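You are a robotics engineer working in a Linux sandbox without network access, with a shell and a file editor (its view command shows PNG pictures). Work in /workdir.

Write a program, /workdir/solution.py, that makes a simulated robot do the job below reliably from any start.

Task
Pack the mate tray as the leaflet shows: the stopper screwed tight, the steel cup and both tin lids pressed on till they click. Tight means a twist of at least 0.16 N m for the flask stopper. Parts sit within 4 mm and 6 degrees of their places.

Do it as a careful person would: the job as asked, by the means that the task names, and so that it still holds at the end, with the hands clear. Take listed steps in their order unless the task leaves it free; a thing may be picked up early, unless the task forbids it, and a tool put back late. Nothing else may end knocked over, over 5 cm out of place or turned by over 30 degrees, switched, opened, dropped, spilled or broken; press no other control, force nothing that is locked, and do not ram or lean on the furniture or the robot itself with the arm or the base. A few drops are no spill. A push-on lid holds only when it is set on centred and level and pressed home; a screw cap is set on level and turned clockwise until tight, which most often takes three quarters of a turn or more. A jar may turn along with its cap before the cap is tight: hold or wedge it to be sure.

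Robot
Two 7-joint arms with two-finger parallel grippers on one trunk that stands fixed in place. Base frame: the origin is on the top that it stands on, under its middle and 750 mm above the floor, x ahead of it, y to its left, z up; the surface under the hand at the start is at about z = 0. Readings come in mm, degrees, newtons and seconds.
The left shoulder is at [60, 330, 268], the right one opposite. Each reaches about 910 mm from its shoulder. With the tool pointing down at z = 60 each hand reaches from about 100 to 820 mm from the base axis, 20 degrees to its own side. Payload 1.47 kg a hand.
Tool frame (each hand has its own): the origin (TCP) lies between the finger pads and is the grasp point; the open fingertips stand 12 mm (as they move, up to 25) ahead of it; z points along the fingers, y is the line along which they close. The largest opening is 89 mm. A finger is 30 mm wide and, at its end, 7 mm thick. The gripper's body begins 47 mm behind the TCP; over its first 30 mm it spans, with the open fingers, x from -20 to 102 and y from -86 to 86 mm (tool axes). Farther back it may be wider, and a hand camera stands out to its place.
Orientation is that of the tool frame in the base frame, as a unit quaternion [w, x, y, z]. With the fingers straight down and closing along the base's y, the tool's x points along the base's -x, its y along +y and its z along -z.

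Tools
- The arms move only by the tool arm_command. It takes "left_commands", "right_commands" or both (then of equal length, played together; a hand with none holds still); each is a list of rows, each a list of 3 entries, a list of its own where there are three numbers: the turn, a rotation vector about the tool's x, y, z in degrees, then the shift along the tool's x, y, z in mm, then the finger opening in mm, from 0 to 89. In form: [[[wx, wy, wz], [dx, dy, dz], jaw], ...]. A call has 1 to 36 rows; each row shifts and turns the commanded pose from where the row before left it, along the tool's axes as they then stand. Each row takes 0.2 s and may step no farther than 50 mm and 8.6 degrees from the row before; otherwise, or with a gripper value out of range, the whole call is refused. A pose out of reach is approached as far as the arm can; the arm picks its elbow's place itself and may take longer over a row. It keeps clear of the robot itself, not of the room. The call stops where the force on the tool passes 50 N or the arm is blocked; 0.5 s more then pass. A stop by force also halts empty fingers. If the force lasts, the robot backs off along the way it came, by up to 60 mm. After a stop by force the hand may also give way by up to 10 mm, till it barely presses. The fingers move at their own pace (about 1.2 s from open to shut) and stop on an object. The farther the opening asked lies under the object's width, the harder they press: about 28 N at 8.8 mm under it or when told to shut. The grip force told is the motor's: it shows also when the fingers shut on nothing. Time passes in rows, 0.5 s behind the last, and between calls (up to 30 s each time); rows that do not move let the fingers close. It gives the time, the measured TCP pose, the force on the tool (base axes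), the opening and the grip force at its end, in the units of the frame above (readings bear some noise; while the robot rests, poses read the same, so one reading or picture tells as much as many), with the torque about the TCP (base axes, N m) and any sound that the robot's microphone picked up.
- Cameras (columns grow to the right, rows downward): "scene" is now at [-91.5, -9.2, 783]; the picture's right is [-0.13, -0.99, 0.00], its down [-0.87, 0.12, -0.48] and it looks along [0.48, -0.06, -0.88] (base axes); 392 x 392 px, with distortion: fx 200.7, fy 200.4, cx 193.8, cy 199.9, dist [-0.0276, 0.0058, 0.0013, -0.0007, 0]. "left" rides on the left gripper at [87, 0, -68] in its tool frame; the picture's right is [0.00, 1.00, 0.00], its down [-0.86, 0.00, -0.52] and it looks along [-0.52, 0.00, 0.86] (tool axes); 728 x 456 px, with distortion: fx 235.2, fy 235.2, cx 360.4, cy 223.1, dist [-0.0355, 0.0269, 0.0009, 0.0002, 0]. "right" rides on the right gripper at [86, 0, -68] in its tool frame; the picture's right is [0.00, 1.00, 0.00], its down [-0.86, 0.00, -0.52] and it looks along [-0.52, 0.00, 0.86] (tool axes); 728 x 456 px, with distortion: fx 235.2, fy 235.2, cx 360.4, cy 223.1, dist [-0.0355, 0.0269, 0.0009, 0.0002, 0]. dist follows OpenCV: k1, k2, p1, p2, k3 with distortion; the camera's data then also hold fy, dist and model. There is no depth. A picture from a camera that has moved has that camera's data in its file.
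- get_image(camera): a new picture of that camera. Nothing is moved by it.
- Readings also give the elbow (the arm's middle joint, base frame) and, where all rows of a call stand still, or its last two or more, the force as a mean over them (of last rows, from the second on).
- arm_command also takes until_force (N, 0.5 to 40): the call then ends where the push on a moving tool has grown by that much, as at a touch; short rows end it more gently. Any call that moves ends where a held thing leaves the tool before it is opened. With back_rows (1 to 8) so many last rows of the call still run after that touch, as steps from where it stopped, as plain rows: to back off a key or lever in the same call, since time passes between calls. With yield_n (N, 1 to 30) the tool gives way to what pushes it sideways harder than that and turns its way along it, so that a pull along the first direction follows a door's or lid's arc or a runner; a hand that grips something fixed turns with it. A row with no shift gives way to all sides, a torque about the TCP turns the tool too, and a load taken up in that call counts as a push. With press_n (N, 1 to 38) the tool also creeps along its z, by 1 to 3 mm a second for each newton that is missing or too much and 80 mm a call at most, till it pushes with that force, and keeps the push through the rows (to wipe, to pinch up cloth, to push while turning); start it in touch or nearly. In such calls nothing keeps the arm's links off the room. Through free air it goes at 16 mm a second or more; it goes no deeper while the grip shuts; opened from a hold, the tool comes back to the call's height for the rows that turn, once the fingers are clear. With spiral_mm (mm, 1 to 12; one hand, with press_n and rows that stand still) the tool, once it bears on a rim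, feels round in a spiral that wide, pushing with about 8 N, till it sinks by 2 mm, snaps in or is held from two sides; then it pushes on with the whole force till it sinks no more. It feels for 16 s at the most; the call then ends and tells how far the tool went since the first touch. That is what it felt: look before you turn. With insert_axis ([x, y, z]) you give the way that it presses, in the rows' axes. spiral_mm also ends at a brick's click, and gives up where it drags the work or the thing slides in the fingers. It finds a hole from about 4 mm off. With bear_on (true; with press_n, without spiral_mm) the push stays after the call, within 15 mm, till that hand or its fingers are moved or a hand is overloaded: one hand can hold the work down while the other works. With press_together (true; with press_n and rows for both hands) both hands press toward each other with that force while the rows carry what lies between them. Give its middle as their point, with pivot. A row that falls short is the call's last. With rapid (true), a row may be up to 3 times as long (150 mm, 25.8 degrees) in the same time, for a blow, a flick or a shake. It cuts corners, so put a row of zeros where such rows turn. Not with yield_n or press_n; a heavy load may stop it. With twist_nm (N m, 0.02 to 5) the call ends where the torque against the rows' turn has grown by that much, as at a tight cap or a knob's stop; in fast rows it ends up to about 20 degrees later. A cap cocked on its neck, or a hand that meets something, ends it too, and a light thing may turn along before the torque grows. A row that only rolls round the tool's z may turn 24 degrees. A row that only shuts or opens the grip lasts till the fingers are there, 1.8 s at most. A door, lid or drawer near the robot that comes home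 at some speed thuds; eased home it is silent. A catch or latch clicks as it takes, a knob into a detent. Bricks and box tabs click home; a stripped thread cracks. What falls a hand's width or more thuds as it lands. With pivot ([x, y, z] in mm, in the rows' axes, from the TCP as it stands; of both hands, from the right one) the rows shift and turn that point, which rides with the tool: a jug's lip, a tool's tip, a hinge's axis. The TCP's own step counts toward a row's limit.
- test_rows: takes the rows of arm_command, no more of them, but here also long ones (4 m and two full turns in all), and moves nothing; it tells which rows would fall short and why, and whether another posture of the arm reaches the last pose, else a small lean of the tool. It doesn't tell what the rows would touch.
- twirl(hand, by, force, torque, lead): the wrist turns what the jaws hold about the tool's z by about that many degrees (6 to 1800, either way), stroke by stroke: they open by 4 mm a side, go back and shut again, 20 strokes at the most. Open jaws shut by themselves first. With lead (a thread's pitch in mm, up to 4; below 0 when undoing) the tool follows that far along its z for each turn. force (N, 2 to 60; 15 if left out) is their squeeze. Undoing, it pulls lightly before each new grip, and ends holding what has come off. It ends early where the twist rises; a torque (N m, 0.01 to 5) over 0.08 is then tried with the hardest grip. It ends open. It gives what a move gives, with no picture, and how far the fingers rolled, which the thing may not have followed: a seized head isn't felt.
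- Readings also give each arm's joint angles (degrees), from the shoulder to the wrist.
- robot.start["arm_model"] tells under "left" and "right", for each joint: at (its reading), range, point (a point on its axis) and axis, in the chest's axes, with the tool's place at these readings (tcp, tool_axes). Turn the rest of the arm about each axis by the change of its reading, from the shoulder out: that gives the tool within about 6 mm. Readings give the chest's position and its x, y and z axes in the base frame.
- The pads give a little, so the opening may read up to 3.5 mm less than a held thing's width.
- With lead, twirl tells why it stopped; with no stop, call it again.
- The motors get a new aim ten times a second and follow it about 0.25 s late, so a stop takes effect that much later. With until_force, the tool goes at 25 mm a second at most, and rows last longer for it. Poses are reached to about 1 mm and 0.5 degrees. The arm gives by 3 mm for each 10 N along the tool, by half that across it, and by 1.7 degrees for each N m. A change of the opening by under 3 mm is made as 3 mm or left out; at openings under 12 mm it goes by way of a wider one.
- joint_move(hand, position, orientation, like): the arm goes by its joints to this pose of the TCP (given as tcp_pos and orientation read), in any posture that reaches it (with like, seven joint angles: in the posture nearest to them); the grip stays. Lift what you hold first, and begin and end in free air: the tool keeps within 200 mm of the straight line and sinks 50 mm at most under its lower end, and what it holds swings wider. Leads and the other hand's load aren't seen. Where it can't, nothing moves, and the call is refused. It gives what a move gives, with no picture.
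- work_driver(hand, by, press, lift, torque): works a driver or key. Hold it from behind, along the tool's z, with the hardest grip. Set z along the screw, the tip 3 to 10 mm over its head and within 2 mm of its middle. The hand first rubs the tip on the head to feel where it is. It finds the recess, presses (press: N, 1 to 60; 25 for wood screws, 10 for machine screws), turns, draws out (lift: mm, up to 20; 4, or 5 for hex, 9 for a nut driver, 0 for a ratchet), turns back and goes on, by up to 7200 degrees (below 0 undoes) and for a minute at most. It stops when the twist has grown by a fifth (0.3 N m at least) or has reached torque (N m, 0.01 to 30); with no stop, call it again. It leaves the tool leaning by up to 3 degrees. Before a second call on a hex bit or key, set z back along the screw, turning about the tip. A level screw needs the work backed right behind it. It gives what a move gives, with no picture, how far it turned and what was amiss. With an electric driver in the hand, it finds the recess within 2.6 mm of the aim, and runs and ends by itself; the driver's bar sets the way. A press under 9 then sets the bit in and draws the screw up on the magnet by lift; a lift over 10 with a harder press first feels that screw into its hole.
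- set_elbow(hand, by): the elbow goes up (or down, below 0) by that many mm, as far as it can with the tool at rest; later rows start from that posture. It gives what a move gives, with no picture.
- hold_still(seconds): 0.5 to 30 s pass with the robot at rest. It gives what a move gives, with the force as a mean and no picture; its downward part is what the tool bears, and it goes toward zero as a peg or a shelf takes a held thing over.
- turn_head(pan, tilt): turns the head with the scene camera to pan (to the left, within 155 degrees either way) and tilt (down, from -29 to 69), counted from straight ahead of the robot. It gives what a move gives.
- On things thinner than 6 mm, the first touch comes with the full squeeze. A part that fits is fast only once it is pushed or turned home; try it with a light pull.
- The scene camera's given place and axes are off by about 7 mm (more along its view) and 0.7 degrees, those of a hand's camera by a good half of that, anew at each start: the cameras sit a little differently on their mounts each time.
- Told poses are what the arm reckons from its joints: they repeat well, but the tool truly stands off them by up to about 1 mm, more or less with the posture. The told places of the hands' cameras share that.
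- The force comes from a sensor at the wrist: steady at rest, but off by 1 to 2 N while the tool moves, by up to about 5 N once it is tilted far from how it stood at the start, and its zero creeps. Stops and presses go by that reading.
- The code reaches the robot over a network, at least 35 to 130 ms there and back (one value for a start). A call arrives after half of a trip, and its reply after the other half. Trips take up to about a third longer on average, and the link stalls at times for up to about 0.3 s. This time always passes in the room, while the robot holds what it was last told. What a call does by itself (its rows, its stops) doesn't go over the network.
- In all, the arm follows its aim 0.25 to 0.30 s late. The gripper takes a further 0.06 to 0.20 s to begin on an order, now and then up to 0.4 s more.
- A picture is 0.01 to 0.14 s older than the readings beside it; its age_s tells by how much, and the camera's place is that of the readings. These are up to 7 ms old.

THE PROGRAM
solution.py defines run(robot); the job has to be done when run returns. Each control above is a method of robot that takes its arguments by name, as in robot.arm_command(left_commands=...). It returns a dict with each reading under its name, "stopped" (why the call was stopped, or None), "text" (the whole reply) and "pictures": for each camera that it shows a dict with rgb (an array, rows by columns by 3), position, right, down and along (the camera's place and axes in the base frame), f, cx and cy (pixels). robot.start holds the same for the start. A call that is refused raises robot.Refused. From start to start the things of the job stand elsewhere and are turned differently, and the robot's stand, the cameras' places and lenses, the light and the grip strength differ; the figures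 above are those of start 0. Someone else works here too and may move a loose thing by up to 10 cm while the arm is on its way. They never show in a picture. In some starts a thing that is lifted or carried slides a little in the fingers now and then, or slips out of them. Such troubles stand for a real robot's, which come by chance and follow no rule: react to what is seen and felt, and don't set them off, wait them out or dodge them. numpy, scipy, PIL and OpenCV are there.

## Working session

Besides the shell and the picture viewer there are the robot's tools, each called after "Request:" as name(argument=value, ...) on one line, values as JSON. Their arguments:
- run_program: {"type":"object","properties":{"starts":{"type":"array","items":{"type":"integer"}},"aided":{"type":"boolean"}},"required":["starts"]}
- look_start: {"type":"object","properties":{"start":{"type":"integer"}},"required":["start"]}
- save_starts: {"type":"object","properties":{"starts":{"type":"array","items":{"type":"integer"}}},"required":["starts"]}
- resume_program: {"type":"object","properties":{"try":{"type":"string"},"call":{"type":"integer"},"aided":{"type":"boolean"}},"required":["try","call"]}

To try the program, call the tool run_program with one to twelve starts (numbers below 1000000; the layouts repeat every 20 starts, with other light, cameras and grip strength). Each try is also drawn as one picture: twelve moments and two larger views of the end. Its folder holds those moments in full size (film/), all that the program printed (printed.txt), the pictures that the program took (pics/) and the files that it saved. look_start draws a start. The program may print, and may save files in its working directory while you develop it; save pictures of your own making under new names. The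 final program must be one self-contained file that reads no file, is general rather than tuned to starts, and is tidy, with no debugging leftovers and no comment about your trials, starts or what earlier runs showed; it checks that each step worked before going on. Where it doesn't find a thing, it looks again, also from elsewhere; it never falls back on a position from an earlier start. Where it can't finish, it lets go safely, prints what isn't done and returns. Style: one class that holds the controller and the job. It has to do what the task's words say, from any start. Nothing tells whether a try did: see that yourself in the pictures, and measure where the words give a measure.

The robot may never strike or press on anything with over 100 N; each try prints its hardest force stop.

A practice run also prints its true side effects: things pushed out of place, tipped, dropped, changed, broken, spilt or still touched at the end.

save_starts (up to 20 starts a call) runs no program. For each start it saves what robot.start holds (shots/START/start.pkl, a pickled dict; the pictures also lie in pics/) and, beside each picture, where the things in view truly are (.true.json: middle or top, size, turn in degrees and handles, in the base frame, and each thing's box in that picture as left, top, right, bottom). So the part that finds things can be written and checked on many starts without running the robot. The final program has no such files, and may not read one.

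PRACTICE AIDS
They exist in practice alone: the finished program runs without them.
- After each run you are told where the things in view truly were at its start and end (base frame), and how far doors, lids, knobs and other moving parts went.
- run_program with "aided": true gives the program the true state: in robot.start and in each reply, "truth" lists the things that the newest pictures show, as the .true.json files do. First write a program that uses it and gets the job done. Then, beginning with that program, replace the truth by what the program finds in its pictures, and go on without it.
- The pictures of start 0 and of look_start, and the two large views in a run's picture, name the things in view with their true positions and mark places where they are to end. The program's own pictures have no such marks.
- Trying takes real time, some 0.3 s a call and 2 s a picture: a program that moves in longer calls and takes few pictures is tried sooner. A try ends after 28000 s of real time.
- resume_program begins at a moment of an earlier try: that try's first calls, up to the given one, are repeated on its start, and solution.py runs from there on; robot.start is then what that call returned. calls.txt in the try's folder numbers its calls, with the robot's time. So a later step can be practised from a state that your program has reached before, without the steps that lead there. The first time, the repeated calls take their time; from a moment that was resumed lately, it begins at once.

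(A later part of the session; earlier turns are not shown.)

```bash
cd /workdir && cat src/1_geometry.py src/2_things.py
```

```text
"""Packs the mate tray as its leaflet shows.

The parts are found by their colours and measured by fitting their edges in the
hand cameras' pictures. Lengths are in mm and angles in degrees; a pose is a
4 x 4 matrix, and a part's origin lies in the middle of its foot.
"""
from functools import lru_cache
from types import SimpleNamespace as Record

import cv2
import numpy as np
from scipy.optimize import least_squares
from scipy.spatial.transform import Rotation


# ---------------------------------------------------------------- geometry

def pose(x=0.0, y=0.0, z=0.0, rx=0.0, ry=0.0, rz=0.0):
    """The pose with this shift and this rotation vector."""
    matrix = np.eye(4)
    matrix[:3, :3] = cv2.Rodrigues(np.radians([rx, ry, rz], dtype=float))[0]
    matrix[:3, 3] = x, y, z
    return matrix


def apply(matrix, points):
    return np.asarray(points, float) @ matrix[:3, :3].T + matrix[:3, 3]


def inverse(matrix):
    return np.linalg.inv(matrix)


def turn_of(matrix):
    return Rotation.from_matrix(matrix[:3, :3]).as_rotvec(degrees=True)


def yaw_of(matrix):
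    return np.degrees(np.arctan2(matrix[1, 0], matrix[0, 0]))


def lean_of(matrix):
    return np.degrees(np.arccos(np.clip(matrix[2, 2], -1, 1)))


def wrap(angle, period=360.0):
    return (angle + period / 2) % period - period / 2


def gap_between(first, second):
    """The level distance between two poses."""
    return np.linalg.norm(first[:2, 3] - second[:2, 3])


def box(x0, x1, y0, y1, z0, z1):
    """A solid is: whether it is round, its middle, and its half sizes."""
    return [0, (x0 + x1) / 2, (y0 + y1) / 2, (z0 + z1) / 2,
            abs(x1 - x0) / 2, abs(y1 - y0) / 2, abs(z1 - z0) / 2]


def drum(radius, z0, z1):
    return [1, 0, 0, (z0 + z1) / 2, radius, radius, (z1 - z0) / 2]


def dot(first, second):
    return np.einsum("...i,...i", first, second)


def distance_to(solids, points):
    """The signed distance from each point to the nearest of the solids."""
    offset = np.abs(points.T[:, None] - solids.T[1:4, :, None])
    over, is_round = offset - solids.T[4:7, :, None], solids[:, 0] > 0
    over[0, is_round] = np.hypot(*offset[:2, is_round]) - solids[is_round, 4:5]
    over[1, is_round] = -1e3
    return (np.linalg.norm(np.maximum(over, 0), axis=0) + np.minimum(over.max(0), 0)).min(0)


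def hidden_by(solids, eye, points, grow):
    """Which sight lines from the eye to the points pass through the solids."""
    start, half = (eye - solids[:, 1:4]).T[..., None], solids.T[4:7, :, None] + grow
    ray = (points - eye + 1e-9).T.copy()[:, None]
    first, second = (-half - start) / ray, (half - start) / ray
    enter, leave = np.minimum(first, second).max(0), np.maximum(first, second).min(0)
    square = (ray[:2] ** 2).sum(0)
    nearest = -(start[:2] * ray[:2]).sum(0) / square
    chord = nearest ** 2 - ((start[:2] ** 2).sum(0) - half[0] ** 2) / square
    chord = np.where(solids[:, :1] > 0, np.sqrt(np.maximum(chord, 0)), np.inf)
    enter, leave = np.maximum(enter, nearest - chord), np.minimum(leave, nearest + chord)
    return ((enter < leave) & (enter < 1) & (leave > 0)).any(0)


def skin_of(solids, pitch):
    """Points all over the solids' surfaces."""
    points = []
    for is_round, *numbers in solids:
        middle, half = np.array(numbers[:3]), np.array(numbers[3:])
        axes = [np.linspace(-1, 1, int(np.ceil(2 * h / pitch)) + 1) for h in half]
        unit = np.stack(np.meshgrid(*axes), -1).reshape(-1, 3)
        unit = unit[np.abs(unit).max(1) > 0.999]
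        if is_round:
            radius = np.maximum(np.hypot(unit[:, 0], unit[:, 1]), 1e-9)
            unit[:, :2] *= (np.abs(unit[:, :2]).max(1) / radius)[:, None]
        points.append(middle + unit * half)
    return np.vstack(points)


def line(start, end, pitch=3.0):
    """An edge is a list of points, each with the edge's direction there."""
    start, end = np.array(start, float), np.array(end, float)
    length = np.linalg.norm(end - start)
    count = max(int(length / pitch), 1)
    points = start + np.outer((np.arange(count) + 0.5) / count, end - start)
    return np.c_[points, np.tile((end - start) / length, (count, 1))]


def loop(*corners):
    return np.vstack([line(a, b) for a, b in zip(corners, corners[1:] + corners[:1])])


def frame(x0, x1, y0, y1, z):
    return loop((x0, y0, z), (x1, y0, z), (x1, y1, z), (x0, y1, z))


def ring(radius, z, x=0.0, y=0.0):
    angle = np.linspace(0, 2 * np.pi, max(int(2.2 * radius), 20), endpoint=False)
    cos, sin, zero = np.cos(angle), np.sin(angle), 0 * angle
    return np.c_[x + radius * cos, y + radius * sin, z + zero, -sin, cos, zero]


def patch(radius, z0, z1, first, last):
    """The outline of a label on a drum, between two angles."""
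    rim = [(radius * np.cos(angle), radius * np.sin(angle)) for angle in np.radians(np.linspace(first, last, 14))]
    return loop(*[(x, y, z0) for x, y in rim], *[(x, y, z1) for x, y in reversed(rim)])


def flank_edges(flank, eye):
    """The two outlines of a drum's flank (radius, lowest z, highest z), as seen from the eye."""
    radius, low, high = flank
    share = radius / max(np.hypot(eye[0], eye[1]), 1e-6)
    if share > 0.97:
        return []
    angles = np.arctan2(eye[1], eye[0]) + np.arccos(share) * np.array([-1, 1])
    return [line((x, y, low), (x, y, high)) for x, y in zip(radius * np.cos(angles), radius * np.sin(angles))]


def belly_edges(belly, eye):
    """The outline of an ellipsoid (radius, half height, middle, lowest z, highest z), as seen from the eye."""
    radius, half, middle, low, high = belly
    stretch = np.array([radius, radius, half])
    toward = (eye - (0, 0, middle)) / stretch
    distance = np.linalg.norm(toward)
    circle = ring(radius, 0) @ np.kron(np.eye(2), np.linalg.svd([toward])[2][::-1])
    points = (circle[:, :3] / radius * np.sqrt(1 - distance ** -2) + toward / distance ** 2) * stretch + (0, 0, middle)
    return [np.c_[points, circle[:, 3:] * stretch / radius][(points[:, 2] > low) & (points[:, 2] < high)]]


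def project(lens, camera, points):
    """The pixels at which a camera at this pose shows the points."""
    local = camera[:3, :3].T @ points.reshape(-1, 3).T - (camera[:3, 3] @ camera[:3, :3])[:, None]
    x, y = np.clip(local[:2] / np.maximum(local[2], 1e-3), -9, 9).reshape(2, *points.shape[:-1])
    fx, fy, cx, cy, k1, k2, p1, p2, k3 = lens
    square = x * x + y * y
    gain = 1 + square * (k1 + square * (k2 + square * k3))
    return np.stack([fx * (x * gain + 2 * p1 * x * y + p2 * (square + 2 * x * x)) + cx,
                     fy * (y * gain + p1 * (square + 2 * y * y) + 2 * p2 * x * y) + cy], -1)


def sample(image, pixels):
    """The image's values at a two-dimensional array of pixels; zero outside of it."""
    return cv2.remap(image, np.clip(pixels, -9, 9999).astype(np.float32), None, cv2.INTER_LINEAR)


# ---------------------------------------------------------------- the things

def shape(solids, edges=(), flanks=(), spots=None, repeat=0, pitch=12.0, **more):
    """A thing's model.

    solids: what it takes up; edges, flanks: the lines that a picture shows of it;
    spots: for each of its colours, points that show it; repeat: the turn after
    which it looks the same, 0 for a round thing.
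    """
    solids = np.array(solids, float)
    low, high = (solids[:, 1:4] - solids[:, 4:]).min(0), (solids[:, 1:4] + solids[:, 4:]).max(0)
    return Record(solids=solids, skin=skin_of(solids, pitch), low=low, high=high, middle=(low + high) / 2,
                  edges=list(edges), flanks=flanks, repeat=repeat,
                  spots={colour: np.vstack(points) for colour, points in (spots or {}).items()}, **more)


def dots(radius, z, up=1.0, out=0.0, count=8, x=0.0):
    """A circle of spots; each is a point and the way that it faces."""
    angle = np.linspace(0, 2 * np.pi, count, endpoint=False)
    cos, sin, one = np.cos(angle), np.sin(angle), np.ones(count)
    return np.c_[x + radius * cos, radius * sin, z * one, out * cos, out * sin, up * one]


def girdle(radius, *heights, count=8, x=0.0):
    return np.vstack([dots(radius, z, 0, 1, count, x) for z in heights])


def grid(xs, ys, z, facing=(0, 0, 1)):
    return np.array([(x, y, z, *facing) for x in xs for y in ys], float)


def fence(x, y, z, up=0.0):
    """Spots that face outward from the four sides of a rectangle."""
    shares = np.array([-0.8, 0, 0.8])
    return np.vstack([spots for side in (-1, 1) for spots in (grid([side * x], shares * y, z, (side, 0, up)),
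                                                              grid(shares * x, [side * y], z, (0, side, up)))])


def ground(radius):
    return [dots(radius + 10, 0, 0.3, 1, 12)]


def tray_shape():
    return shape(
        [box(-88, 88, -72, 72, 0, 8), box(-88, -78, -72, 72, 0, 44), box(46, 88, -72, 72, 0, 44),
         box(-88, 88, -72, -62, 0, 44), box(-88, 88, 62, 72, 0, 44)],
        [frame(-87.9, 87.9, -71.9, 71.9, 44), frame(-78, 46, -62, 62, 44),
         ring(6.7, 44, 73, 32), ring(6.7, 44, 73, -32)],
        spots={"cherry": [grid((-82, 82), (-66, 0, 66), 44), grid((-40, 0, 40), (-66, 66), 44), fence(88, 72, 10)],
               "table": [fence(98, 82, 0, 0.3)]}, repeat=360)


def divider_shape(colour, grip_x):
    faces = [loop((-66, y, 2), (-66, y, 41), (-61, y, 46), (61, y, 46), (66, y, 41), (66, y, 2),
                  (64, y, 0), (-64, y, 0)) for y in (-2, 2)]
    ends = [line((x, -2, z), (x, 2, z), 1.0) for x, z in ((-66, 41), (66, 41), (-66, 2), (66, 2))]
    return shape([box(-66, 66, -2, 2, 0, 41), box(-61, 61, -2, 2, 0, 46)], faces + ends,
                 spots={colour: [grid((-60, -36, -12, 12, 36, 60), [2 * side], z, (0, side, 0))
                                 for side in (-1, 1) for z in (5, 23, 40)]},
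                 repeat=180, width=4, grip=(grip_x, 53), jaw=22, pinch=(46, 23))


def tin_shape(colour, filling):
    labels = girdle(28.6, 54, 66, count=24)
    return shape([drum(28.5, 0, 78), drum(25.5, 78, 87)],
                 [ring(25.5, 87.3), ring(23.55, 87.7), ring(28.6, 77.8), ring(28.6, 0.4),
                  patch(28.6, 51.3, 68.6, 37, 143), patch(28.6, 51.3, 68.6, -143, -37)],
                 [(28.5, 2, 77)],
                 {colour: [girdle(28.5, 8, 38), dots(20, 0, -1), labels[np.abs(labels[:, 4]) < 0.55]],
                  filling: [dots(12, 86, 1, 0, 5)], "label": [labels[np.abs(labels[:, 4]) > 0.65]],
                  "table": ground(28.5)},
                 repeat=180, width=57, grip=(0, 80), jaw=80, pinch=(57, 30))


def lid_shape(colour):
    return shape([drum(28.4, 0, 12), drum(8, 12, 26)],
                 [ring(28.3, 11.7), ring(7.9, 25.1), ring(28.3, 0.2)],
                 spots={colour: [dots(23, 12, count=12), dots(4, 26, count=3), dots(23, 2, -1, count=12)],
                        "table": ground(28.4)},
                 width=16, grip=(0, 40), jaw=40, pinch=(57, -2))


def leaflet_shape():
    face = [grid(xs, [-96 + 0.577 * z], z, (0, -0.87, 0.5))
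            for xs, z in (((-200, -130, -60, 0, 60, 130, 200), 7), ((-203, -90, 10, 203), 50), ((-203, 203), 110))]
    beside = [grid((-200, -130, -60, 0, 60, 130, 200), [-108], 0),
              *(grid([222 * side], (-90, -50), 0, (side, -1, 0.3)) for side in (-1, 1))]
    return shape([box(-210, 210, -96 + 0.577 * z, 96, 0, z + 22) for z in range(0, 265, 22)],
                 spots={"white": face, "table": beside}, repeat=360)


def parked_arm_shape(side):
    return shape([box(-50, 50, 0, 110 * side, 215, 430), box(-65, 60, -50, 50, 300, 650),
                  box(-40, 110, -100, 100, 490, 650), box(100, 560, -90, 90, 320, 700)], repeat=360, pitch=30)


SHAPES = {
    "tray": tray_shape(),
    "pale divider": divider_shape("pale", 0),
    "blue divider": divider_shape("blue", -23),
    "gourd": shape([drum(20.5, 0, 10), drum(25, 10, 58), drum(27.5, 18, 52), drum(29, 28, 42), drum(24, 58, 75)],
                   [ring(24, 75.7), ring(20.3, 75.3), ring(24.1, 62.3)],
                   [(28.8, 49.5, 32.3, 2, 60)],
                   {"orange": [girdle(25, 14), girdle(28.8, 32), girdle(26.5, 50), dots(12, 0, -1)],
                    "black": [dots(12, 75, count=5)], "table": ground(29)},
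                   width=48, grip=(0, 81), jaw=76, pinch=(58, 30)),
    "sugar tin": tin_shape("red", "white"),
    "yerba tin": tin_shape("green", "leaf"),
    "sugar lid": lid_shape("red"),
    "yerba lid": lid_shape("green"),
    "flask": shape([drum(29, 0, 129), drum(24, 129, 152)],
                   [ring(24, 151.8), ring(29.1, 128), ring(29.1, 1), ring(15.4, 150.2)],
                   [(29, 3, 127)],
                   {"teal": [girdle(29, 10, 45, 80, 118), dots(20, 0, -1)],
                    "white": [dots(19.5, 152)], "table": ground(29)},
                   width=58, grip=(0, 132), jaw=82, pinch=(58, 62)),
    "stopper": shape([drum(14.3, 0, 12), drum(18.6, 12, 27.5)],
                     [ring(18.6, 26.6), ring(8.1, 28.4), ring(14.3, 0.5), ring(18.6, 12.5)],
                     spots={"black": [dots(14, 27), girdle(18.6, 20)], "red": [dots(3, 28, count=4)],
                            "table": ground(18.6)},
                     width=38, grip=(0, 38), jaw=62, pinch=(29, -4)),
    "cup": shape([drum(27.2, 0, 34)], [ring(26.7, 35)], [(27.1, 1, 33)],
                 {"steel": [dots(22, 35, count=12), dots(9, 35, count=4), dots(22, 0, -1, count=12)],
                  "table": ground(27.2)},
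                 width=55, grip=(0, 36), jaw=80, pinch=(55, -3)),
    "brush": shape([drum(6, 0, 41), drum(1.5, 41, 72), drum(6.2, 72, 128)],
                   [ring(6.4, 126.6), ring(6.4, 74), ring(6.2, 39.4), ring(5.9, 2)],
                   [(6.5, 74, 126), (6, 2, 40)],
                   {"yellow": [girdle(4, 78, 93, 108, 123, count=4)]},
                   width=13, grip=(0, 112), jaw=36, pinch=(12, 26)),
    "straw": shape([drum(5.8, 0, 41), drum(3.5, 41, 140), drum(6, 102, 120), box(-4, 4, -8, 3, 140, 159)],
                   [ring(5.7, 119.3), ring(5.6, 102), ring(5.6, 39.6), ring(5.5, 1)],
                   [(5.8, 103, 119), (3.25, 42, 101), (3.4, 121, 132), (5.6, 1, 39)],
                   {"brass": [girdle(3, 106, 116, count=4)]}, repeat=360, width=12, grip=(0, 120), jaw=36, pinch=(12, 26)),
    "block": shape([box(-50, 50, -25, 25, 0, 40)], [frame(-50, 50, -25, 25, 40)],
                   spots={"cherry": [grid((-44, -8, 8, 44), (-19, 19), 40), fence(50, 25, 10)],
                          "table": [fence(60, 35, 0, 0.3)]}, repeat=360),
    "stand": shape([box(-55, 55, -34, 34, 0, 6)]
                   + [box(-55, 55, y - 3.1, y + 3.1, 0, 17) for y in (-26, -14, 14, 26)],
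                   [frame(-55, 55, y - 3.1, y + 3.1, 17) for y in (-26, -14, 14, 26)]
                   + [frame(-55, 55, -34, 34, z) for z in (0.5, 6)],
                   spots={"shaded": [grid((-48, -16, 16, 48), (-28, 0, 28), 12)], "table": [fence(66, 45, 0, 0.3)]},
                   repeat=360),
    "leaflet": leaflet_shape(),
    "carton": shape([box(-65, 65, -30, 30, 0, 105)],
                    spots={"carton": [grid((-58, -20, 20, 58), (-23, 23), 105), fence(65, 30, 12), fence(65, 30, 92)],
                           "table": [fence(75, 40, 0, 0.3)]}, repeat=180),
    "mast": shape([drum(52, 0, 60), box(-70, 25, -25, 25, 0, 130), box(-110, 5, -20, 20, 0, 600)],
                  repeat=360),
    "left base": shape([drum(64, 0, 12), drum(50, 0, 330), box(-85, 0, -22, 22, 0, 60)], repeat=360),
    "left arm": parked_arm_shape(-1),
    "right arm": parked_arm_shape(1),
    "wall": shape([box(-900, 900, 0, 20, 0, 600)], repeat=360, pitch=300),
}
SHAPES["right base"] = SHAPES["left base"]

# The leaflet's steps: each part, what takes it, its place there, and how deep it goes in.
STEPS = {
    "pale divider": ("tray", pose(-16, 0, 8), 36),
    "blue divider": ("tray", pose(-16, 0, 8, rz=90), 46),
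    "gourd": ("tray", pose(-48, -32, 8), 46),
    "sugar tin": ("tray", pose(16, -32, 8), 46),
    "yerba tin": ("tray", pose(16, 32, 8), 46),
    "sugar lid": ("sugar tin", pose(z=78), 10),
    "yerba lid": ("yerba tin", pose(z=78), 10),
    "flask": ("tray", pose(-48, 32, 8), 46),
    "stopper": ("flask", pose(z=140), 12),
    "cup": ("flask", pose(z=137), 32),
    "brush": ("tray", pose(73, 32, 8), 36),
    "straw": ("tray", pose(73, -32, 8), 36),
}

# The parts that can't stand alone, and their places in their holders.
HOLDERS = {
    "pale divider": ("stand", pose(0, -20, 6), 11),
    "blue divider": ("stand", pose(0, 20, 6), 11),
    "brush": ("block", pose(27, 0, 6), 34),
    "straw": ("block", pose(-27, 0, 6), 34),
}

# What is to be found on the table; large things come first, so that they aren't taken for small ones.
LOOSE = ("leaflet", "tray", "carton", "flask", "sugar tin", "yerba tin", "gourd", "block", "stand",
         "sugar lid", "yerba lid", "stopper", "cup")

# How far over its place a part may come to rest before it is fastened.
SEATED = {"sugar lid": 5, "yerba lid": 5, "stopper": 10.5, "cup": 8}


def finger_reach(opening):
    """How far the fingertips stand ahead of the TCP."""
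    return np.interp(opening, (0, 16, 38, 57, 70, 80, 89), (25, 25.3, 24, 21.5, 18.5, 15.3, 12))


@lru_cache(maxsize=None)
def gripper_shape(opening):
    """Fingers, links, body and camera in the tool's frame; the camera comes last."""
    tip, half = finger_reach(opening), opening / 2
    elbow_y, elbow_z = np.interp(opening, (0, 57, 89), (52, 77, 87)), np.interp(opening, (0, 57, 89), (-36, -52, -68))
    solids = []
    for side in (-1, 1):
        solids += [box(-15.5, 15.5, side * half, side * (half + 7), tip - 42, tip),
                   box(-9, 9, side * half, side * (half + 14), tip - 42, tip - 8),
                   box(-15, 15, side * half, side * (half + 19), tip - 58, tip - 38),
                   box(-8, 8, side * half, side * (half + elbow_y + 19) / 2, tip - 60, (tip - 38 + elbow_z) / 2 + 3),
                   box(-8, 8, side * half, side * elbow_y, elbow_z - 20, elbow_z + 6)]
    return shape(solids + [box(-22, 22, -54, 54, -80, -47), box(-38, 38, -54, 54, -200, -80),
                           box(-60, -30, -22, 22, -122, -76), box(30, 104, -23, 23, -125, -60)], repeat=360)


def room_around(model, place, others, most=30.0):
    """The least distance from a shape to the other (shape, pose) pairs; below zero where they overlap."""
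    skin = apply(place, model.skin)
    for other, where in others:
        local = apply(inverse(where), skin)
        if np.maximum(local.min(0) - other.high, other.low - local.max(0)).max() < most:
            most = min(most, distance_to(other.solids, local).min(),
                       distance_to(model.solids, apply(inverse(place) @ where, other.skin)).min())
    return most


def grips_of(name, tilt):
    """The tool's poses for holding a part from above, in the part's frame."""
    model = SHAPES[name]
    tip, (x, z) = finger_reach(model.width), model.grip
    return [pose(x * side, 0, z - tip + abs(tilt) / 10, rz=yaw) @ pose(ry=tilt) @ DOWN
            @ pose(np.clip(tilt / 3, -9, 9), 0, -tip)
            for yaw in range(0, 360, 180 if "divider" in name else 15) for side in ((1, -1) if x else (1,))]



def pinches_of(name, place):
    """The tool's poses for picking up a part that has fallen over, in the part's frame, and its width there."""
    (width, height), flat = SHAPES[name].pinch, "divider" in name
    axis, pinches = place[:3, 0 if flat else 2], []
    for turn in range(0, 360, 180 if abs(axis[2]) < 0.98 else 15):
        level = pose(rz=np.degrees(np.arctan2(axis[1], axis[0])) + turn)
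        if flat:
            width = np.abs(level[:3, 1] @ place[:3, 1:3]) @ (4, 46)
        for point in apply(place, [(x, 0, height) for x in ((-40, 40) if flat else (0,))]):
            for tilt in (0,) if flat else (0, -15, 15, -30, 30):
                tool = pose(*point) @ level @ pose(ry=tilt) @ DOWN
                bite = min((point[2] - 0.7 - 15.5 * abs(tool[2, 0])) / -tool[2, 2], 24 if flat else 12)
                if bite > 0:
                    pinches.append(inverse(place) @ tool @ pose(z=bite - finger_reach(width)))
    return pinches, width
```

```bash
cd /workdir && cat src/3_arms.py src/4_seeing.py src/5_finding.py
```

```text
# ---------------------------------------------------------------- the arms

DOWN = pose(ry=180)
OTHER = {"left": "right", "right": "left"}


def pose_from(position, axes):
    matrix = pose(*position)
    left, _, right = np.linalg.svd(np.transpose(axes))
    matrix[:3, :3] = left @ right
    return matrix


def arm_of(start, hand):
    model = start["arm_model"][hand]
    chest = pose_from(start["chest position"], start["chest axes"])
    axes = np.array(model["axis"])
    return Record(chest=chest, tool=pose_from(model["tcp"], model["tool_axes"]),
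                  points=np.array(model["point"]), axes=axes / np.linalg.norm(axes, axis=1)[:, None],
                  at=np.array(model["at"]), base=apply(chest, model["point"][0]) * (1, 1, 0),
                  side=1 if hand == "right" else -1)


def posture(arm, angles):
    """The tool's pose, and the joints' points and axes, at these joint angles."""
    carried, points, axes = arm.chest, [], []
    for point, axis, change in zip(arm.points, arm.axes, angles - arm.at):
        points.append(apply(carried, point))
        axes.append(carried[:3, :3] @ axis)
        turn = pose(0, 0, 0, *(axis * change))
        turn[:3, 3] = point - turn[:3, :3] @ point
        carried = carried @ turn
    return carried @ arm.tool, np.array(points), np.array(axes)


def bearing_of(arm, target):
    """The direction from the arm's base to a pose."""
    x, y, _ = target[:3, 3] - arm.base
    return np.degrees(np.arctan2(y, x))


def around(arm, bearing, radius, height, turn=180.0):
    """A downward tool pose around the arm's base; a turn of 180 has the camera outward."""
    return pose(*arm.base, rz=bearing) @ pose(radius, 0, height, rz=turn) @ DOWN


def angles_for(arm, target, spare=0.0):
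    """The joint angles that reach a pose with the elbow up, or None."""
    bearing, free = bearing_of(arm, target), [0, 1, 3, 4, 5, 6]
    yaw = np.degrees(np.arctan2(-target[0, 1], target[1, 1]))
    angles = np.array([arm.side * bearing, 0, 0, 110, 0, 70, arm.side * (bearing - yaw) - 165])
    for _ in range(25):
        tool, points, axes = posture(arm, angles)
        error = np.r_[target[:3, 3] - tool[:3, 3], 200 * np.radians(turn_of(target @ inverse(tool)))]
        if np.linalg.norm(error) < 0.2:
            angles[6] = wrap(angles[6])
            low, high = (-165, -105, -90, 40, -130, -80, -170), (165, 105, 90, 179, 130, 168, 170)
            return angles if np.all((angles - spare > low) & (angles + spare < high)) else None
        slope = np.vstack([np.cross(axes, tool[:3, 3] - points).T, 200 * axes.T])[:, free]
        step = np.degrees(np.linalg.solve(slope.T @ slope + 20 * np.eye(6), slope.T @ error))
        angles[free] += step * min(1, 25 / np.abs(step).max())
    return None


def links_of(arm, angles):
    """Points along the middle of the upper arm, the forearm and the wrist."""
    points = posture(arm, angles)[1]
    return np.vstack([np.linspace(points[a], points[b], 6) for a, b in ((1, 3), (3, 4), (4, 6))])


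def rows_between(start, goal, jaw, step, turn_step=8.0):
    """The rows that carry the tool straight from one pose to another."""
    turn, shift = turn_of(inverse(start) @ goal), goal[:3, 3] - start[:3, 3]
    count = int(np.ceil(max(np.linalg.norm(shift) / step, np.linalg.norm(turn) / turn_step, 1)))
    return [[(turn / count).tolist(),
             ((start @ pose(0, 0, 0, *(turn * index / count)))[:3, :3].T @ shift / count).tolist(), jaw]
            for index in range(count)]


def raised(matrix, by):
    return pose(z=by) @ matrix


def at_height(matrix, height):
    return raised(matrix, height - matrix[2, 3])


def upright(matrix, pivot):
    """The pose, tipped about the pivot till its z points up."""
    axis = np.cross(matrix[:3, 2], (0, 0, 1))
    turn = axis / max(np.linalg.norm(axis), 1e-9) * lean_of(matrix)
    return pose(*pivot, *turn) @ pose(*-pivot) @ matrix


def give_of(arm, angles):
    """How far the tool is pushed from its aim by each newton from below."""
    tool, points, axes = posture(arm, angles)
    levers = np.cross(axes, tool[:3, 3] - points)[:4]
    return levers.T @ (levers[:, 2] * (0.9e-6, 1.1e-6, 1.0e-6, 1.5e-6)) + (0, 0, 0.25)


def meeting(side, first, second, roll):
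    """The pose of a part in the air at which two grips on it come from the two arms; side is the first one's."""
    across = side * (first[:3, 2] - second[:3, 2])
    ahead = np.cross(across, 0.01 * first[:3, 0] - first[:3, 2] - second[:3, 2])
    axes = np.array([ahead, across, np.cross(ahead, across)])
    turn = pose_from((0, 0, 0), (axes / np.linalg.norm(axes, axis=1)[:, None]).T)
    return pose(380, 0, 320, ry=roll) @ turn @ pose(*-(first[:3, 3] + second[:3, 3]) / 2)


# ---------------------------------------------------------------- measuring by edges

MOUNT_LEEWAY = (2.0, 2.0, 5.0, 0.6, 0.6, 0.6)


def view_of(picture, hand, screens):
    """A picture with its camera; screens are the (shape, pose) of the robot's parts in front of it."""
    told = pose_from(picture["position"], [picture["right"], picture["down"], picture["along"]])
    image = cv2.GaussianBlur(picture["rgb"].astype(np.float32), (0, 0), 0.7)
    across, down = (cv2.Sobel(image, -1, *order) / 8 for order in ((1, 0), (0, 1)))
    slopes = np.dstack([(across * across).sum(2), (across * down).sum(2), (down * down).sum(2)])
    return Record(hand=hand, told=told, camera=told, image=image, slopes=slopes, screens=screens,
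                  lens=(picture["f"], picture["fy"], picture["cx"], picture["cy"], *picture["dist"]))


def in_picture(view, pixels):
    height, width = view.image.shape[:2]
    return ((pixels > 5) & (pixels < (width - 6, 0.88 * height))).all(-1)


def in_sight(view, points, places, own=None):
    """Which points the picture shows, with neither the robot nor a thing in front of them."""
    eye = view.camera[:3, 3]
    seen = in_picture(view, project(view.lens, view.camera, points))
    screens = [(solids, place, 2.0) for solids, place in view.screens]
    screens += [(SHAPES[name].solids, place, -0.8 if name == own else 1.5) for name, place in places.items()]
    for solids, place, grow in screens:
        if seen.any():
            back = inverse(place)
            seen[seen] = ~hidden_by(solids, apply(back, eye), apply(back, points[seen]), grow)
    return seen


def edges_seen(view, name, places):
    """A thing's edges that a picture shows, in the base frame."""
    model, place = SHAPES[name], places[name]
    eye = apply(inverse(place), view.camera[:3, 3])
    outlines = belly_edges if name == "gourd" else flank_edges
    edges = np.vstack(model.edges + [edge for flank in model.flanks for edge in outlines(flank, eye)])
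    if "divider" in name:
        for side in (-8, 8):  # a face that is only grazed shows no edges of its own
            edges = edges[~hidden_by(model.solids, eye + (0, side, 0), edges[:, :3], -0.1)]
    edges = np.c_[apply(place, edges[:, :3]), edges[:, 3:] @ place[:3, :3].T]
    return edges[in_sight(view, edges[:, :3], places, name)]


def trace(view, points, directions):
    """The pixels of edge points, and the edge's direction in the picture."""
    pixels = project(view.lens, view.camera, points)
    along = project(view.lens, view.camera, points + 0.5 * directions) - pixels
    return pixels, along / (np.linalg.norm(along, axis=-1, keepdims=True) + 1e-9)


def lattice(spans, pitches):
    """All shifts and turns within the spans, at these pitches."""
    steps = [np.arange(-(span // pitch), span // pitch + 1) * pitch for span, pitch in zip(spans, pitches)]
    return np.stack(np.meshgrid(*steps), -1).reshape(-1, 6)


def best_shift(views, name, places, pivot, shifts):
    """A thing's pose after that one of the shifts with which its edges best cover those in the pictures."""
    moves = pivot @ np.array([pose(*shift) for shift in shifts]) @ inverse(pivot)
    scores = -1e-3 * np.linalg.norm(shifts, axis=1)
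    for view in views:
        edges = edges_seen(view, name, places)
        if len(edges):
            edges = edges[::len(edges) // 150 + 1]
            turns = moves[:, :3, :3].transpose(0, 2, 1)
            pixels, along = trace(view, edges[:, :3] @ turns + moves[:, None, :3, 3], edges[:, 3:] @ turns)
            xx, xy, yy = np.moveaxis(sample(view.slopes, pixels), -1, 0)
            u, v = np.moveaxis(along, -1, 0)
            lengthwise = np.maximum(xx * u * u + 2 * xy * u * v + yy * v * v, 0)
            crosswise = np.sqrt(np.maximum(xx + yy - lengthwise, 0))
            scores += np.maximum((crosswise - 2 * np.sqrt(lengthwise)) / (crosswise + 10), 0).sum(1)
    return moves[scores.argmax()] @ places[name]


def match_edges(view, edges, reach):
    """Where the picture has the edges: each point's offset, whether there is an edge, and how
    the offset changes as the point moves. Offsets are in pixels, or near the camera in 0.7 mm."""
    pixels, along = trace(view, edges[:, :3], edges[:, 3:])
    unit = np.maximum(0.7 * view.lens[0] / apply(inverse(view.camera), edges[:, :3])[:, 2:], 1)
    normal = along[:, ::-1] * (-1, 1) * unit
    steps = np.arange(-reach - 0.5, reach + 0.51, 0.25)
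    probes = pixels[:, None] + steps[:, None] * normal[:, None]
    strip = sum(sample(view.image, probes + side * along[:, None]) for side in (-1, 0, 1)) / 3
    contrast = np.linalg.norm(strip[:, 4:] - strip[:, :-4], axis=2)
    peak, top = contrast.argmax(1), contrast.max(1)
    near = np.abs(np.arange(contrast.shape[1]) - peak[:, None]) <= np.minimum(
        np.minimum(peak, contrast.shape[1] - 1 - peak), 4)[:, None]
    weights = np.maximum(contrast - 0.8 * top[:, None], 0) * near + 1e-9
    offsets = weights @ steps[2:-2] / weights.sum(1)
    found = (peak > 0) & (peak < contrast.shape[1] - 1) & (top > 5)
    gains = np.stack([((project(view.lens, view.camera, edges[:, :3] + 0.1 * axis) - pixels) * normal).sum(1)
                      for axis in np.eye(3)], 1) / (0.1 * unit ** 2)
    return offsets, found, gains


def leverage(pivot, points, gains):
    """How the offsets change with a shift and a turn about the pivot's axes."""
    local = gains @ pivot[:3, :3]
    return np.c_[local, np.radians(np.cross(apply(inverse(pivot), points), local))]


def fit_edges(views, places, loose, reaches=(2.5, 2, 1.5, 1.5), mounts=None):
    """Moves things in `places` till their edges lie on those in the pictures.

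    loose gives for each of them a pivot and how far it may be off about the pivot's
    axes. With mounts, the cameras' seats on the hands are fitted too. Returns for each
    thing how many edge points are in sight and what share of them the pictures confirm.
    """
    keys = list(loose) + list(mounts or ())
    leeway = np.concatenate([loose[key][1] if key in loose else MOUNT_LEEWAY for key in keys]) + 1e-4
    columns = {key: slice(6 * index, 6 * index + 6) for index, key in enumerate(keys)}
    total = np.zeros(len(leeway))
    for reach in reaches:
        slopes, offsets, weights = [np.zeros((0, len(total)))], [np.zeros(0)], [np.zeros(0)]
        counts = {name: np.zeros(2) for name in loose}
        for view in views:
            for name, (pivot, _) in loose.items():
                edges = edges_seen(view, name, places)
                if len(edges) < 6:
                    continue
                offset, found, gains = match_edges(view, edges, reach)
                counts[name] += len(edges), (found & (np.abs(offset) < 0.8)).sum()
                slope = np.zeros((len(edges), len(total)))
                slope[:, columns[name]] = leverage(pivot, edges[:, :3], gains)
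                if view.hand in columns:
                    slope[:, columns[view.hand]] = -leverage(view.camera, edges[:, :3], gains)
                slopes.append(slope[found])
                offsets.append(offset[found])
                weights.append(np.full(found.sum(), 8 * min(1, 60 / len(edges))))
        slopes, offsets, weights = np.vstack(slopes), np.concatenate(offsets), np.concatenate(weights)
        step = np.zeros(len(total))
        for scale in (reach, reach / 2, reach / 4, reach / 4):
            weighted = slopes.T * (weights / (1 + ((offsets - slopes @ step) / scale) ** 2))
            step = np.linalg.solve(weighted @ slopes + np.diag(leeway ** -2.0),
                                   weighted @ offsets - total / leeway ** 2)
        total += step
        for name, (pivot, _) in loose.items():
            places[name] = pivot @ pose(*step[columns[name]]) @ inverse(pivot) @ places[name]
        for hand in mounts or ():
            mounts[hand] = mounts[hand] @ pose(*step[columns[hand]])
            for view in views:
                view.camera = view.told @ mounts[view.hand]
    return {name: (seen, confirmed / max(seen, 1)) for name, (seen, confirmed) in counts.items()}


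# ---------------------------------------------------------------- finding by colours

# Each colour's middle and spread, in the terms of tints_of.
COLOURS = {
    "table": ((0.0, 0.0, -0.2), (0.025, 0.03, 0.3)),
    "black": ((-0.1, 0.15, -1.3), (0.08, 0.12, 0.55)),
    "blue": ((-0.26, 0.4, -0.8), (0.09, 0.11, 0.45)),
    "brass": ((0.16, -0.7, -0.5), (0.12, 0.22, 0.45)),
    "carton": ((0.25, -0.33, -0.4), (0.05, 0.06, 0.4)),
    "cherry": ((0.29, 0.0, -0.5), (0.09, 0.13, 0.45)),
    "green": ((-0.52, -0.25, -0.5), (0.14, 0.14, 0.45)),
    "label": ((-0.05, 0.05, -0.14), (0.09, 0.07, 0.3)),
    "leaf": ((-0.2, -0.2, -0.25), (0.04, 0.05, 0.3)),
    "orange": ((0.24, -0.33, -0.7), (0.06, 0.1, 0.35)),
    "pale": ((0.08, -0.18, -0.3), (0.07, 0.09, 0.6)),
    "red": ((0.66, 0.1, -0.5), (0.14, 0.14, 0.45)),
    "shaded": ((0.25, 0.02, -1.05), (0.13, 0.15, 0.4)),
    "steel": ((-0.15, 0.24, 0.15), (0.05, 0.07, 0.4)),
    "teal": ((-0.45, 0.17, -0.75), (0.14, 0.09, 0.35)),
    "white": ((-0.16, 0.23, 0.35), (0.04, 0.05, 0.25)),
    "yellow": ((0.13, -0.95, -0.45), (0.07, 0.18, 0.4)),
}
WHOLE_TABLE = (-60, -720), (720, 720)


def area_around(place, reach):
    return np.add(place[:2, 3], [[-reach], [reach]])


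def table_colour(views):
    """The table's colour in one camera's pictures."""
    points = np.array([(x, y, 0.0) for x in range(120, 481, 15) for y in range(-390, 391, 15)])
    return np.median(np.vstack([sample(view.image, project(view.lens, view.camera, points)[None])[0]
                                [in_sight(view, points, {})] for view in views]), axis=0)


def tints_of(image, table):
    """A picture's red and blue against its green, and its brightness, all measured from the table's."""
    return cv2.transform(np.log((image + 6) / (table + 6)), np.array([[1, -1, 0], [0, -1, 1], [1 / 3, 1 / 3, 1 / 3]]))


def colour_map(tints, colour):
    """How much each pixel is of that colour, from 0 to 1."""
    middle, spread = np.float32(COLOURS[colour])
    misfit = cv2.transform(tints, np.c_[np.diag(1 / spread), -middle / spread])
    share = 1 / (1 + cv2.pow(dot(misfit, misfit) / 7, 3))
    return share if colour in ("table", "label") else share * (1 - colour_map(tints, "table"))


def clear_map(view, places):
    """Which pixels show neither the robot nor one of these things."""
    height, width = view.image.shape[:2]
    fx, fy, cx, cy, *distortion = view.lens
    pixels = np.stack(np.meshgrid(np.arange(2.0, width, 4), np.arange(2.0, height, 4)), -1)
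    rays = cv2.undistortPoints(pixels.reshape(-1, 1, 2), np.array([[fx, 0, cx], [0, fy, cy], [0, 0, 1]]),
                               np.array(distortion))[:, 0]
    rays = np.c_[rays, np.ones(len(rays))] @ view.camera[:3, :3].T
    ends = view.camera[:3, 3] + rays * (view.camera[2, 3] / np.maximum(-rays[:, 2:], 0.1))
    return cv2.resize(np.float32(in_sight(view, ends, places)).reshape(pixels.shape[:2]), (width, height))


def likeness(views, maps, spots, poses):
    """How well the pictures show each colour at its spots, for a thing at each of the poses."""
    total = np.ones(len(poses))
    for colour, local in spots.items():
        points = local[:, :3] @ poses[:, :3, :3].transpose(0, 2, 1) + poses[:, None, :3, 3]
        facings = local[:, 3:] @ poses[:, :3, :3].transpose(0, 2, 1)
        sums = np.zeros((len(poses), 2)) + len(local) * np.array([25, 125])
        for view, shares in zip(views, maps[colour]):
            rays = view.camera[:3, 3] - points
            distance = np.sqrt(dot(rays, rays))
            weights = (dot(rays, facings) > 0.15 * distance) * np.minimum(400 / distance, 1) ** 2
            sums += (weights[:, None] @ sample(shares, project(view.lens, view.camera, points)))[:, 0]
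        total *= sums[:, 0] / sums[:, 1] + 0.03
    return total ** (1 / len(spots))


def freedom_of(name, fallen):
    """How far a thing may be shifted and turned for each mm that its outline moves."""
    model = SHAPES[name]
    if fallen:
        return np.r_[1, 1, 1, np.full(3, 60 / np.linalg.norm(model.high - model.middle))]
    return np.r_[1, 1, 0, 0, 0, 60 / np.linalg.norm(model.high[:2]) if model.repeat else 0]


def scatter(poses, pivot, shifts):
    """The poses, each shifted and turned about a point of the thing."""
    moved = poses.copy()
    moved[:, :3, :3] = Rotation.from_rotvec(shifts[:, 3:], degrees=True).as_matrix() @ poses[:, :3, :3]
    moved[:, :3, 3] += shifts[:, :3] + (poses - moved)[:, :3, :3] @ pivot
    return moved


def guesses(name, area, fallen, random, count=1000):
    """Random poses in the area: standing on the table, or lying anyhow on or over it."""
    poses = np.tile(np.eye(4), (count, 1, 1))
    poses[:, :2, 3] = random.uniform(*area, (count, 2))
    if fallen:
        poses[:, :3, :3] = Rotation.from_quat(random.normal(size=(count, 4))).as_matrix()
        poses[:, 2, 3] = 160 * random.random(count) ** 6 - (poses[:, 2, :3] @ SHAPES[name].skin.T).min(1)
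    elif SHAPES[name].repeat:
        poses[:, :3, :3] = Rotation.from_rotvec(np.outer(random.uniform(-np.pi, np.pi, count), (0, 0, 1))).as_matrix()
    return poses


def distinct(name, poses, scores, count):
    """The best of the poses that are clearly different from each other."""
    model = SHAPES[name]
    probes = np.array([(0, 0, 0), (0, 0, model.high[2]), (model.high[0] if model.repeat else 0, 0, 0)])
    points = probes @ poses[:, :3, :3].transpose(0, 2, 1) + poses[:, None, :3, 3]
    if model.repeat == 180:
        points[:, 2] = np.abs(points[:, 2] - points[:, 0])
    left, chosen = np.argsort(-scores)[:3000], []
    while len(left) and len(chosen) < count:
        chosen.append(left[0])
        apart = (points[left] - points[left[0]]).reshape(len(left), -1)
        left = left[dot(apart, apart) > 30 ** 2]
    return poses[chosen], scores[chosen]


def search(views, tables, name, spots, area, known, fallen):
    """The poses in the area at which the pictures best show a thing's colours, with their scores."""
    random, maps = np.random.default_rng(len(views)), {colour: [] for colour in spots}
    for view in views:
        tints, clear = tints_of(view.image, tables[view.hand]), 255 * clear_map(view, known)
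        for colour in spots:
            maps[colour].append(np.uint8(np.dstack([colour_map(tints, colour) * clear, clear])))
    count = 30 if fallen else 2 + int(np.prod(np.diff(area, axis=0)) / 40000)
    batches = [guesses(name, area, fallen, random) for _ in range(count)]
    scores = np.concatenate([likeness(views, maps, spots, poses) for poses in batches])
    poses, scores = distinct(name, np.vstack(batches), scores, 100)
    for spread, count in ((12, 50), (9, 25), (6, 12), (4, 8), (3, 6), (2, 4), (1, 4)):
        shifts = random.normal(0, spread, (len(poses), 3000 // max(len(poses), 20), 6)) * freedom_of(name, fallen)
        shifts[:, 0] = 0
        poses = scatter(poses.repeat(shifts.shape[1], 0), SHAPES[name].middle, shifts.reshape(-1, 6))
        poses, scores = distinct(name, poses, likeness(views, maps, spots, poses), count)
    return poses, scores


def refine(views, name, places, fallen):
    """Moves a thing that was found by its colours onto its edges; tells what share of them is confirmed."""
    random, freedom = np.random.default_rng(0), freedom_of(name, fallen)
    for spread in (4, 3, 2, 1.5, 1):
        pivot = pose(*apply(places[name], SHAPES[name].middle))
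        places[name] = best_shift(views, name, places, pivot,
                                  np.vstack([np.zeros(6), random.normal(0, spread, (300, 6))]) * freedom)
    seen, share = fit_edges(views, places, {name: (pivot, 2 * freedom)})[name]
    return share * min(seen / 60, 1)
```

```bash
cd /workdir && cat src/6_robot.py | head -290
```

```text
# ---------------------------------------------------------------- the controller

OPEN, SHUT = 89, 0
CRUISE = 200      # whatever travels stays above this height
PARKED = 125      # an idle arm is turned outward by this much
HOVER = 60        # a hand looks and lifts this far over its grip
ATTEMPTS = 6      # tries for each part
STANDOFF = 90     # hands that meet in the air close in from this far
SPARE = 6         # what a plan leaves over at the arm's limits
OUTLOOKS = (420, 180), (360, 110), (360, -110)    # distance and turn of the hands for pictures of the whole table
STILL = [0, 0, 0], [0, 0, 0]

# Where a part is tried next, if it doesn't go in at its measured place.
OFFSETS = [(0, 0)] + [pose(rz=turn)[:2, 0] * reach
                      for reach, first in ((1.2, 0), (2.3, 30)) for turn in range(first, 360, 60)]
SLOT_OFFSETS = (0, 0), (-1, 0), (1, 0), (0, 0.9), (0, -0.9), (-2, 0), (2, 0)


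class Refusal(RuntimeError):
    """The robot didn't accept a call."""


class MateTrayPacker:
    """Finds the parts and packs them one by one, checking each step.

    A step that goes wrong raises RuntimeError; it is then tried again after a new look.
    """

    def __init__(self, robot):
        self.robot, self.now = robot, dict(robot.start)
        self.arms = {hand: arm_of(robot.start, hand) for hand in OTHER}
        self.mounts = {hand: pose() for hand in OTHER}
        self.aims = {hand: self.tool(hand) for hand in OTHER}
        self.jaws = {hand: OPEN for hand in OTHER}
        self.places = {"mast": pose(), **{f"{hand} base": pose(*self.arms[hand].base) for hand in OTHER}}
        self.seats = {name: (host, seat) for name, (host, seat, _) in HOLDERS.items()}
        self.tables = {}
        self.calibrated = False
        self.held = None
        self.packed = []
        self.attempt = None
        self.failures = []
        self.efforts = {}
        self.clicked = False

    # ------------------------------------------------------------ moving

    def call(self, control, **arguments):
        try:
            self.now = getattr(self.robot, control)(**arguments)
        except self.robot.Refused as refusal:
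            raise Refusal(f"{control} was refused: {refusal}") from None
        self.clicked |= "snap" in str(self.now.get("heard"))
        return self.now["stopped"]

    def tool(self, hand):
        w, x, y, z = self.now[f"{hand}_orientation"]
        return pose_from(self.now[f"{hand}_tcp_pos"], Rotation.from_quat([x, y, z, w]).as_matrix().T)

    def angles(self, hand):
        return np.array(self.now[f"{hand}_joint angles"])

    def play(self, hand, rows, **options):
        """Runs rows with one hand, and tells why they were stopped, if they were."""
        for first in range(0, len(rows), 36):
            if self.call("arm_command", **{f"{hand}_commands": rows[first:first + 36]}, **options):
                break
        for turn, shift, _ in rows:
            self.aims[hand] = self.aims[hand] @ pose(*shift, *turn)
        if self.now["stopped"] or "yield_n" in options:
            self.aims[hand] = self.tool(hand)
        return self.now["stopped"]

    def head_for(self, hand, goal, step, turn_step=8.0, **options):
        return self.play(hand, rows_between(self.aims[hand], goal, self.jaws[hand], step, turn_step), **options)

    def move(self, hand, goal, step=35.0, turn_step=8.0, **options):
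        """Goes straight to a pose through free air."""
        stopped = self.head_for(hand, goal, step, turn_step, **options)
        if stopped or np.linalg.norm(self.tool(hand)[:3, 3] - goal[:3, 3]) > 6:
            self.aims[hand] = self.tool(hand)
            raise RuntimeError(f"the {hand} hand fell short: {stopped}")

    def creep(self, hand, goal):
        """Goes among the things, slowly enough to stop at a touch."""
        self.move(hand, goal, 5.0, 3.0, until_force=5)

    def settle(self, hand, goal):
        """Goes to a pose nearby as exactly as the arm can."""
        self.swing(hand, goal, self.angles(hand))

    def set_jaws(self, hand, opening):
        self.jaws[hand] = opening
        self.play(hand, [[*STILL, opening]])

    def swing(self, hand, goal, angles):
        x, y, z, w = Rotation.from_matrix(goal[:3, :3]).as_quat()
        if self.call("joint_move", hand=hand, position=goal[:3, 3].tolist(),
                     orientation=[w, x, y, z], like=angles.tolist()):
            self.aims[hand] = self.tool(hand)
            raise RuntimeError(f"the {hand} arm was stopped: {self.now['stopped']}")
        self.aims[hand] = goal

    def load(self, hand):
        return self.held if self.held and self.held.hand == hand else None

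    def aloft(self, hand, tool, load):
        """The pose over this one, drawn in as far as reach demands, that passes over all parts."""
        arm, lowest = self.arms[hand], tool[2, 3] - 25
        if load:
            lowest = min(lowest, apply(tool @ load.pose, SHAPES[load.name].skin)[:, 2].min())
        above = raised(tool, max(CRUISE - lowest, 0))
        inward = pose(*pose(rz=bearing_of(arm, tool))[:3, 0] * -20)
        for _ in range(6):
            if self.elbow_room(hand, above) < 45 or (gap_between(pose(*arm.base), above) > 560
                                                     and angles_for(arm, raised(above, 12)) is None):
                above = inward @ above
        return above

    def room(self, tool, opening, load=None, ignore=None):
        """How far a hand and its load stay from the things."""
        things = [(SHAPES[name], place) for name, place in self.places.items() if name != ignore]
        room = room_around(gripper_shape(round(opening)), tool, things)
        return room_around(SHAPES[load.name], tool @ load.pose, things, room) if load else room

    def elbow_room(self, hand, tool, opening=60):
        """How far a hand stays from the other arm, while that one is parked."""
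        other, arm = OTHER[hand], self.arms[OTHER[hand]]
        things = [(SHAPES[f"{other} {part}"], pose(*arm.base, rz=turn))
                  for part, turn in (("arm", -PARKED * arm.side), ("base", 0))]
        return room_around(gripper_shape(round(opening)), tool, things, 45.0)

    def stance(self, hand, tool, spare=0):
        """The joint angles for a pose if the arm's links are free there, or None."""
        arm = self.arms[hand]
        angles = angles_for(arm, tool, spare / 2)
        if angles is None:
            return None
        links = links_of(arm, angles)
        wrist = links[12:][links[12:, 2] < 430]
        if len(wrist) and np.linalg.norm(wrist[:, :2] - arm.base[:2], axis=1).min() < 137 + spare:
            return None
        for name in ("mast", "wall", "leaflet"):
            if name in self.places and distance_to(
                    SHAPES[name].solids, apply(inverse(self.places[name]), links)).min() < 58 + spare:
                return None
        return angles

    def legs(self, hand, start, goal):
        """Poses with joint angles for a swing between two postures, or None if something is in its way."""
        arm, load = self.arms[hand], self.load(hand)
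        change = np.abs(goal - start)
        tools = [posture(arm, angles)[0]
                 for angles in np.linspace(start, goal, int(max(change[:6].max() / 4, change[6] / 15)) + 3)]
        rooms = [min(self.room(tool, self.jaws[hand], load), self.elbow_room(hand, tool) - 20) for tool in tools]
        if min(rooms) < min(20, rooms[0] - 1, rooms[-1] - 1):
            return None
        tilted = load and lean_of(tools[-1] @ DOWN) > 8 > max(lean_of(tools[end] @ load.pose) for end in (0, -1))
        count = int(max(change[0] / 100, change[6] / 60 if tilted else 0)) + 1
        legs = []
        for angles in np.linspace(start, goal, count + 1)[1:]:
            tool = posture(arm, angles)[0]
            if tilted:
                tool = upright(tool @ load.pose, tool[:3, 3]) @ inverse(load.pose)
            legs.append((tool, angles))
        return legs

    def travel(self, hand, goal):
        """Rises, swings over the things and comes straight down to a pose."""
        self.park(OTHER[hand])
        self.rise(hand)
        self.swing_to(hand, self.aloft(hand, goal, self.load(hand)))
        if self.tool(hand)[2, 3] > goal[2, 3] + 3:
            self.move(hand, goal)

    def rise(self, hand):
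        above = self.aloft(hand, self.tool(hand), self.load(hand))
        if above[2, 3] > self.tool(hand)[2, 3] + 5:
            self.move(hand, above)

    def detours(self, hand, tool):
        """Postures near a pose that lead away from the wall, the mast and the other arm."""
        arm, postures = self.arms[hand], []
        bearing, radius = bearing_of(arm, tool), gap_between(pose(*arm.base), tool)
        for turn, distance in ((0, 360), (-15, np.clip(radius, 330, 600)), (-15, 400)):
            detour = around(arm, bearing + turn * np.sign(bearing), distance, max(tool[2, 3], 320))
            detour[:3, :3] = pose(rz=turn * np.sign(bearing))[:3, :3] @ tool[:3, :3]
            postures.append(angles_for(arm, detour))
        return [angles for angles in postures if angles is not None]

    def routes(self, hand, goal):
        """The free ways to a pose, the straight one first; each is a list of poses with joint angles."""
        start, end = self.angles(hand), angles_for(self.arms[hand], goal)
        leaving, coming = self.detours(hand, self.tool(hand)), self.detours(hand, goal)
        routes = [[], *([via] for via in coming + leaving), *([a, b] for a in leaving for b in coming)]
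        for route in routes if end is not None else ():
            legs = [self.legs(hand, *pair) for pair in zip([start, *route], [*route, end])]
            if None not in legs:
                yield sum(legs, [])[:-1] + [(goal, end)]

    def swing_to(self, hand, goal):
        """Swings to a pose, by a detour if need be."""
        for route in self.routes(hand, goal):
            try:
                for tool, angles in route:
                    self.swing(hand, tool, angles)
                return
            except Refusal:
                continue
        raise RuntimeError(f"the {hand} hand has no free way")

    def park(self, hand):
        arm = self.arms[hand]
        rest = around(arm, -PARKED * arm.side, 440, 335)
        if gap_between(self.tool(hand), rest) > 20:
            self.rise(hand)
            self.swing_to(hand, rest)

    # ------------------------------------------------------------ looking

    def look(self, hand):
        self.call("hold_still", seconds=0.5)
        picture = self.robot.get_image(camera=hand)["pictures"][hand]
        gripper = gripper_shape(round(self.now[f"{hand}_opening"]))
        view = view_of(picture, hand, [(gripper.solids[:-1], self.tool(hand))])
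        view.camera = view.told @ self.mounts[hand]
        return view

    def scene(self):
        """Where all things are, the held part included."""
        if self.held:
            return {**self.places, self.held.name: self.tool(self.held.hand) @ self.held.pose}
        return dict(self.places)

    def with_contents(self, name, place):
        """The places of a thing and of all that sits in it."""
        places = {name: place}
        for part, (host, seat) in self.seats.items():
            if host == name:
                places.update(self.with_contents(part, place @ seat))
        return places

    def put(self, name, place):
        self.places.update(self.with_contents(name, place))
        if name == "leaflet":
            self.places["wall"] = pose(place[0, 3] + 97, rz=-90)

    def measure(self, views, name, span=4.0):
        """Measures a thing near its known place; tells how much of it is in sight, and what share is confirmed."""
        places, start = self.scene(), self.places[name]
        standing = lean_of(start) < 1
        pivot = start if standing else pose(*apply(start, SHAPES[name].middle))
        turn = 0.0 if standing and (name == "straw" or not SHAPES[name].repeat) else 3.0
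        end_on = standing and "divider" in name and all(
            abs(apply(inverse(start), view.camera[:3, 3])[1]) < 35 for view in views)
        spans = (0 if end_on else span, span, 0, 0, 0, turn)
        places[name] = best_shift(views, name, places, pivot, lattice(spans, (0.8, 0.8, 1, 1, 1, 1.5)))
        seen, share = fit_edges(views, places, {name: (pivot, (3, 3, 0.7, 0.25, 0.25, turn) if name == "tray" else spans)})[name]
        if name == "tray":
            places[name] = at_height(upright(places[name], apply(places[name], (0, 0, SHAPES[name].high[2]))), 0)
        return places[name], seen, share

    def confirm(self, views, name, span=4.0):
        place, _, share = self.measure(views, name, span)
        if share < 0.35:
            raise RuntimeError(f"the {name} isn't where it was expected")
        self.put(name, place)

    def fit_held(self, view, slack):
        name, tool, places = self.held.name, self.tool(self.held.hand), self.scene()
        pivot, sag = tool @ pose(z=12), 0 if "divider" in name else slack
        spans = (3 + 5 * slack, 0 if sag else 1.5, 10 * sag, 0, 2 + 14 * sag, 0)
        places[name] = best_shift([view], name, places, pivot, lattice(spans, (0.5 + sag / 2, 0.5, 1, 1, 1 + slack, 1)))
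        seen, share = fit_edges([view], places, {name: (pivot, (1.5, 0.7, sag, 0.2, 1, 0.1))})[name]
        return inverse(tool) @ places[name], seen, share

    def measure_held(self, view):
        """Measures how the held part, which may have slid, sits between the fingers; tells whether that worked."""
        kept, slid = self.fit_held(view, 0), self.fit_held(view, 1)
        seat, seen, share = slid if slid[2] > kept[2] + 0.15 else kept
        if share > 0.3:
            self.held.pose = seat
        return share > 0.3

    # ------------------------------------------------------------ finding

    def views_of(self, hand, place):
        """Close pictures of a place from three sides."""
```

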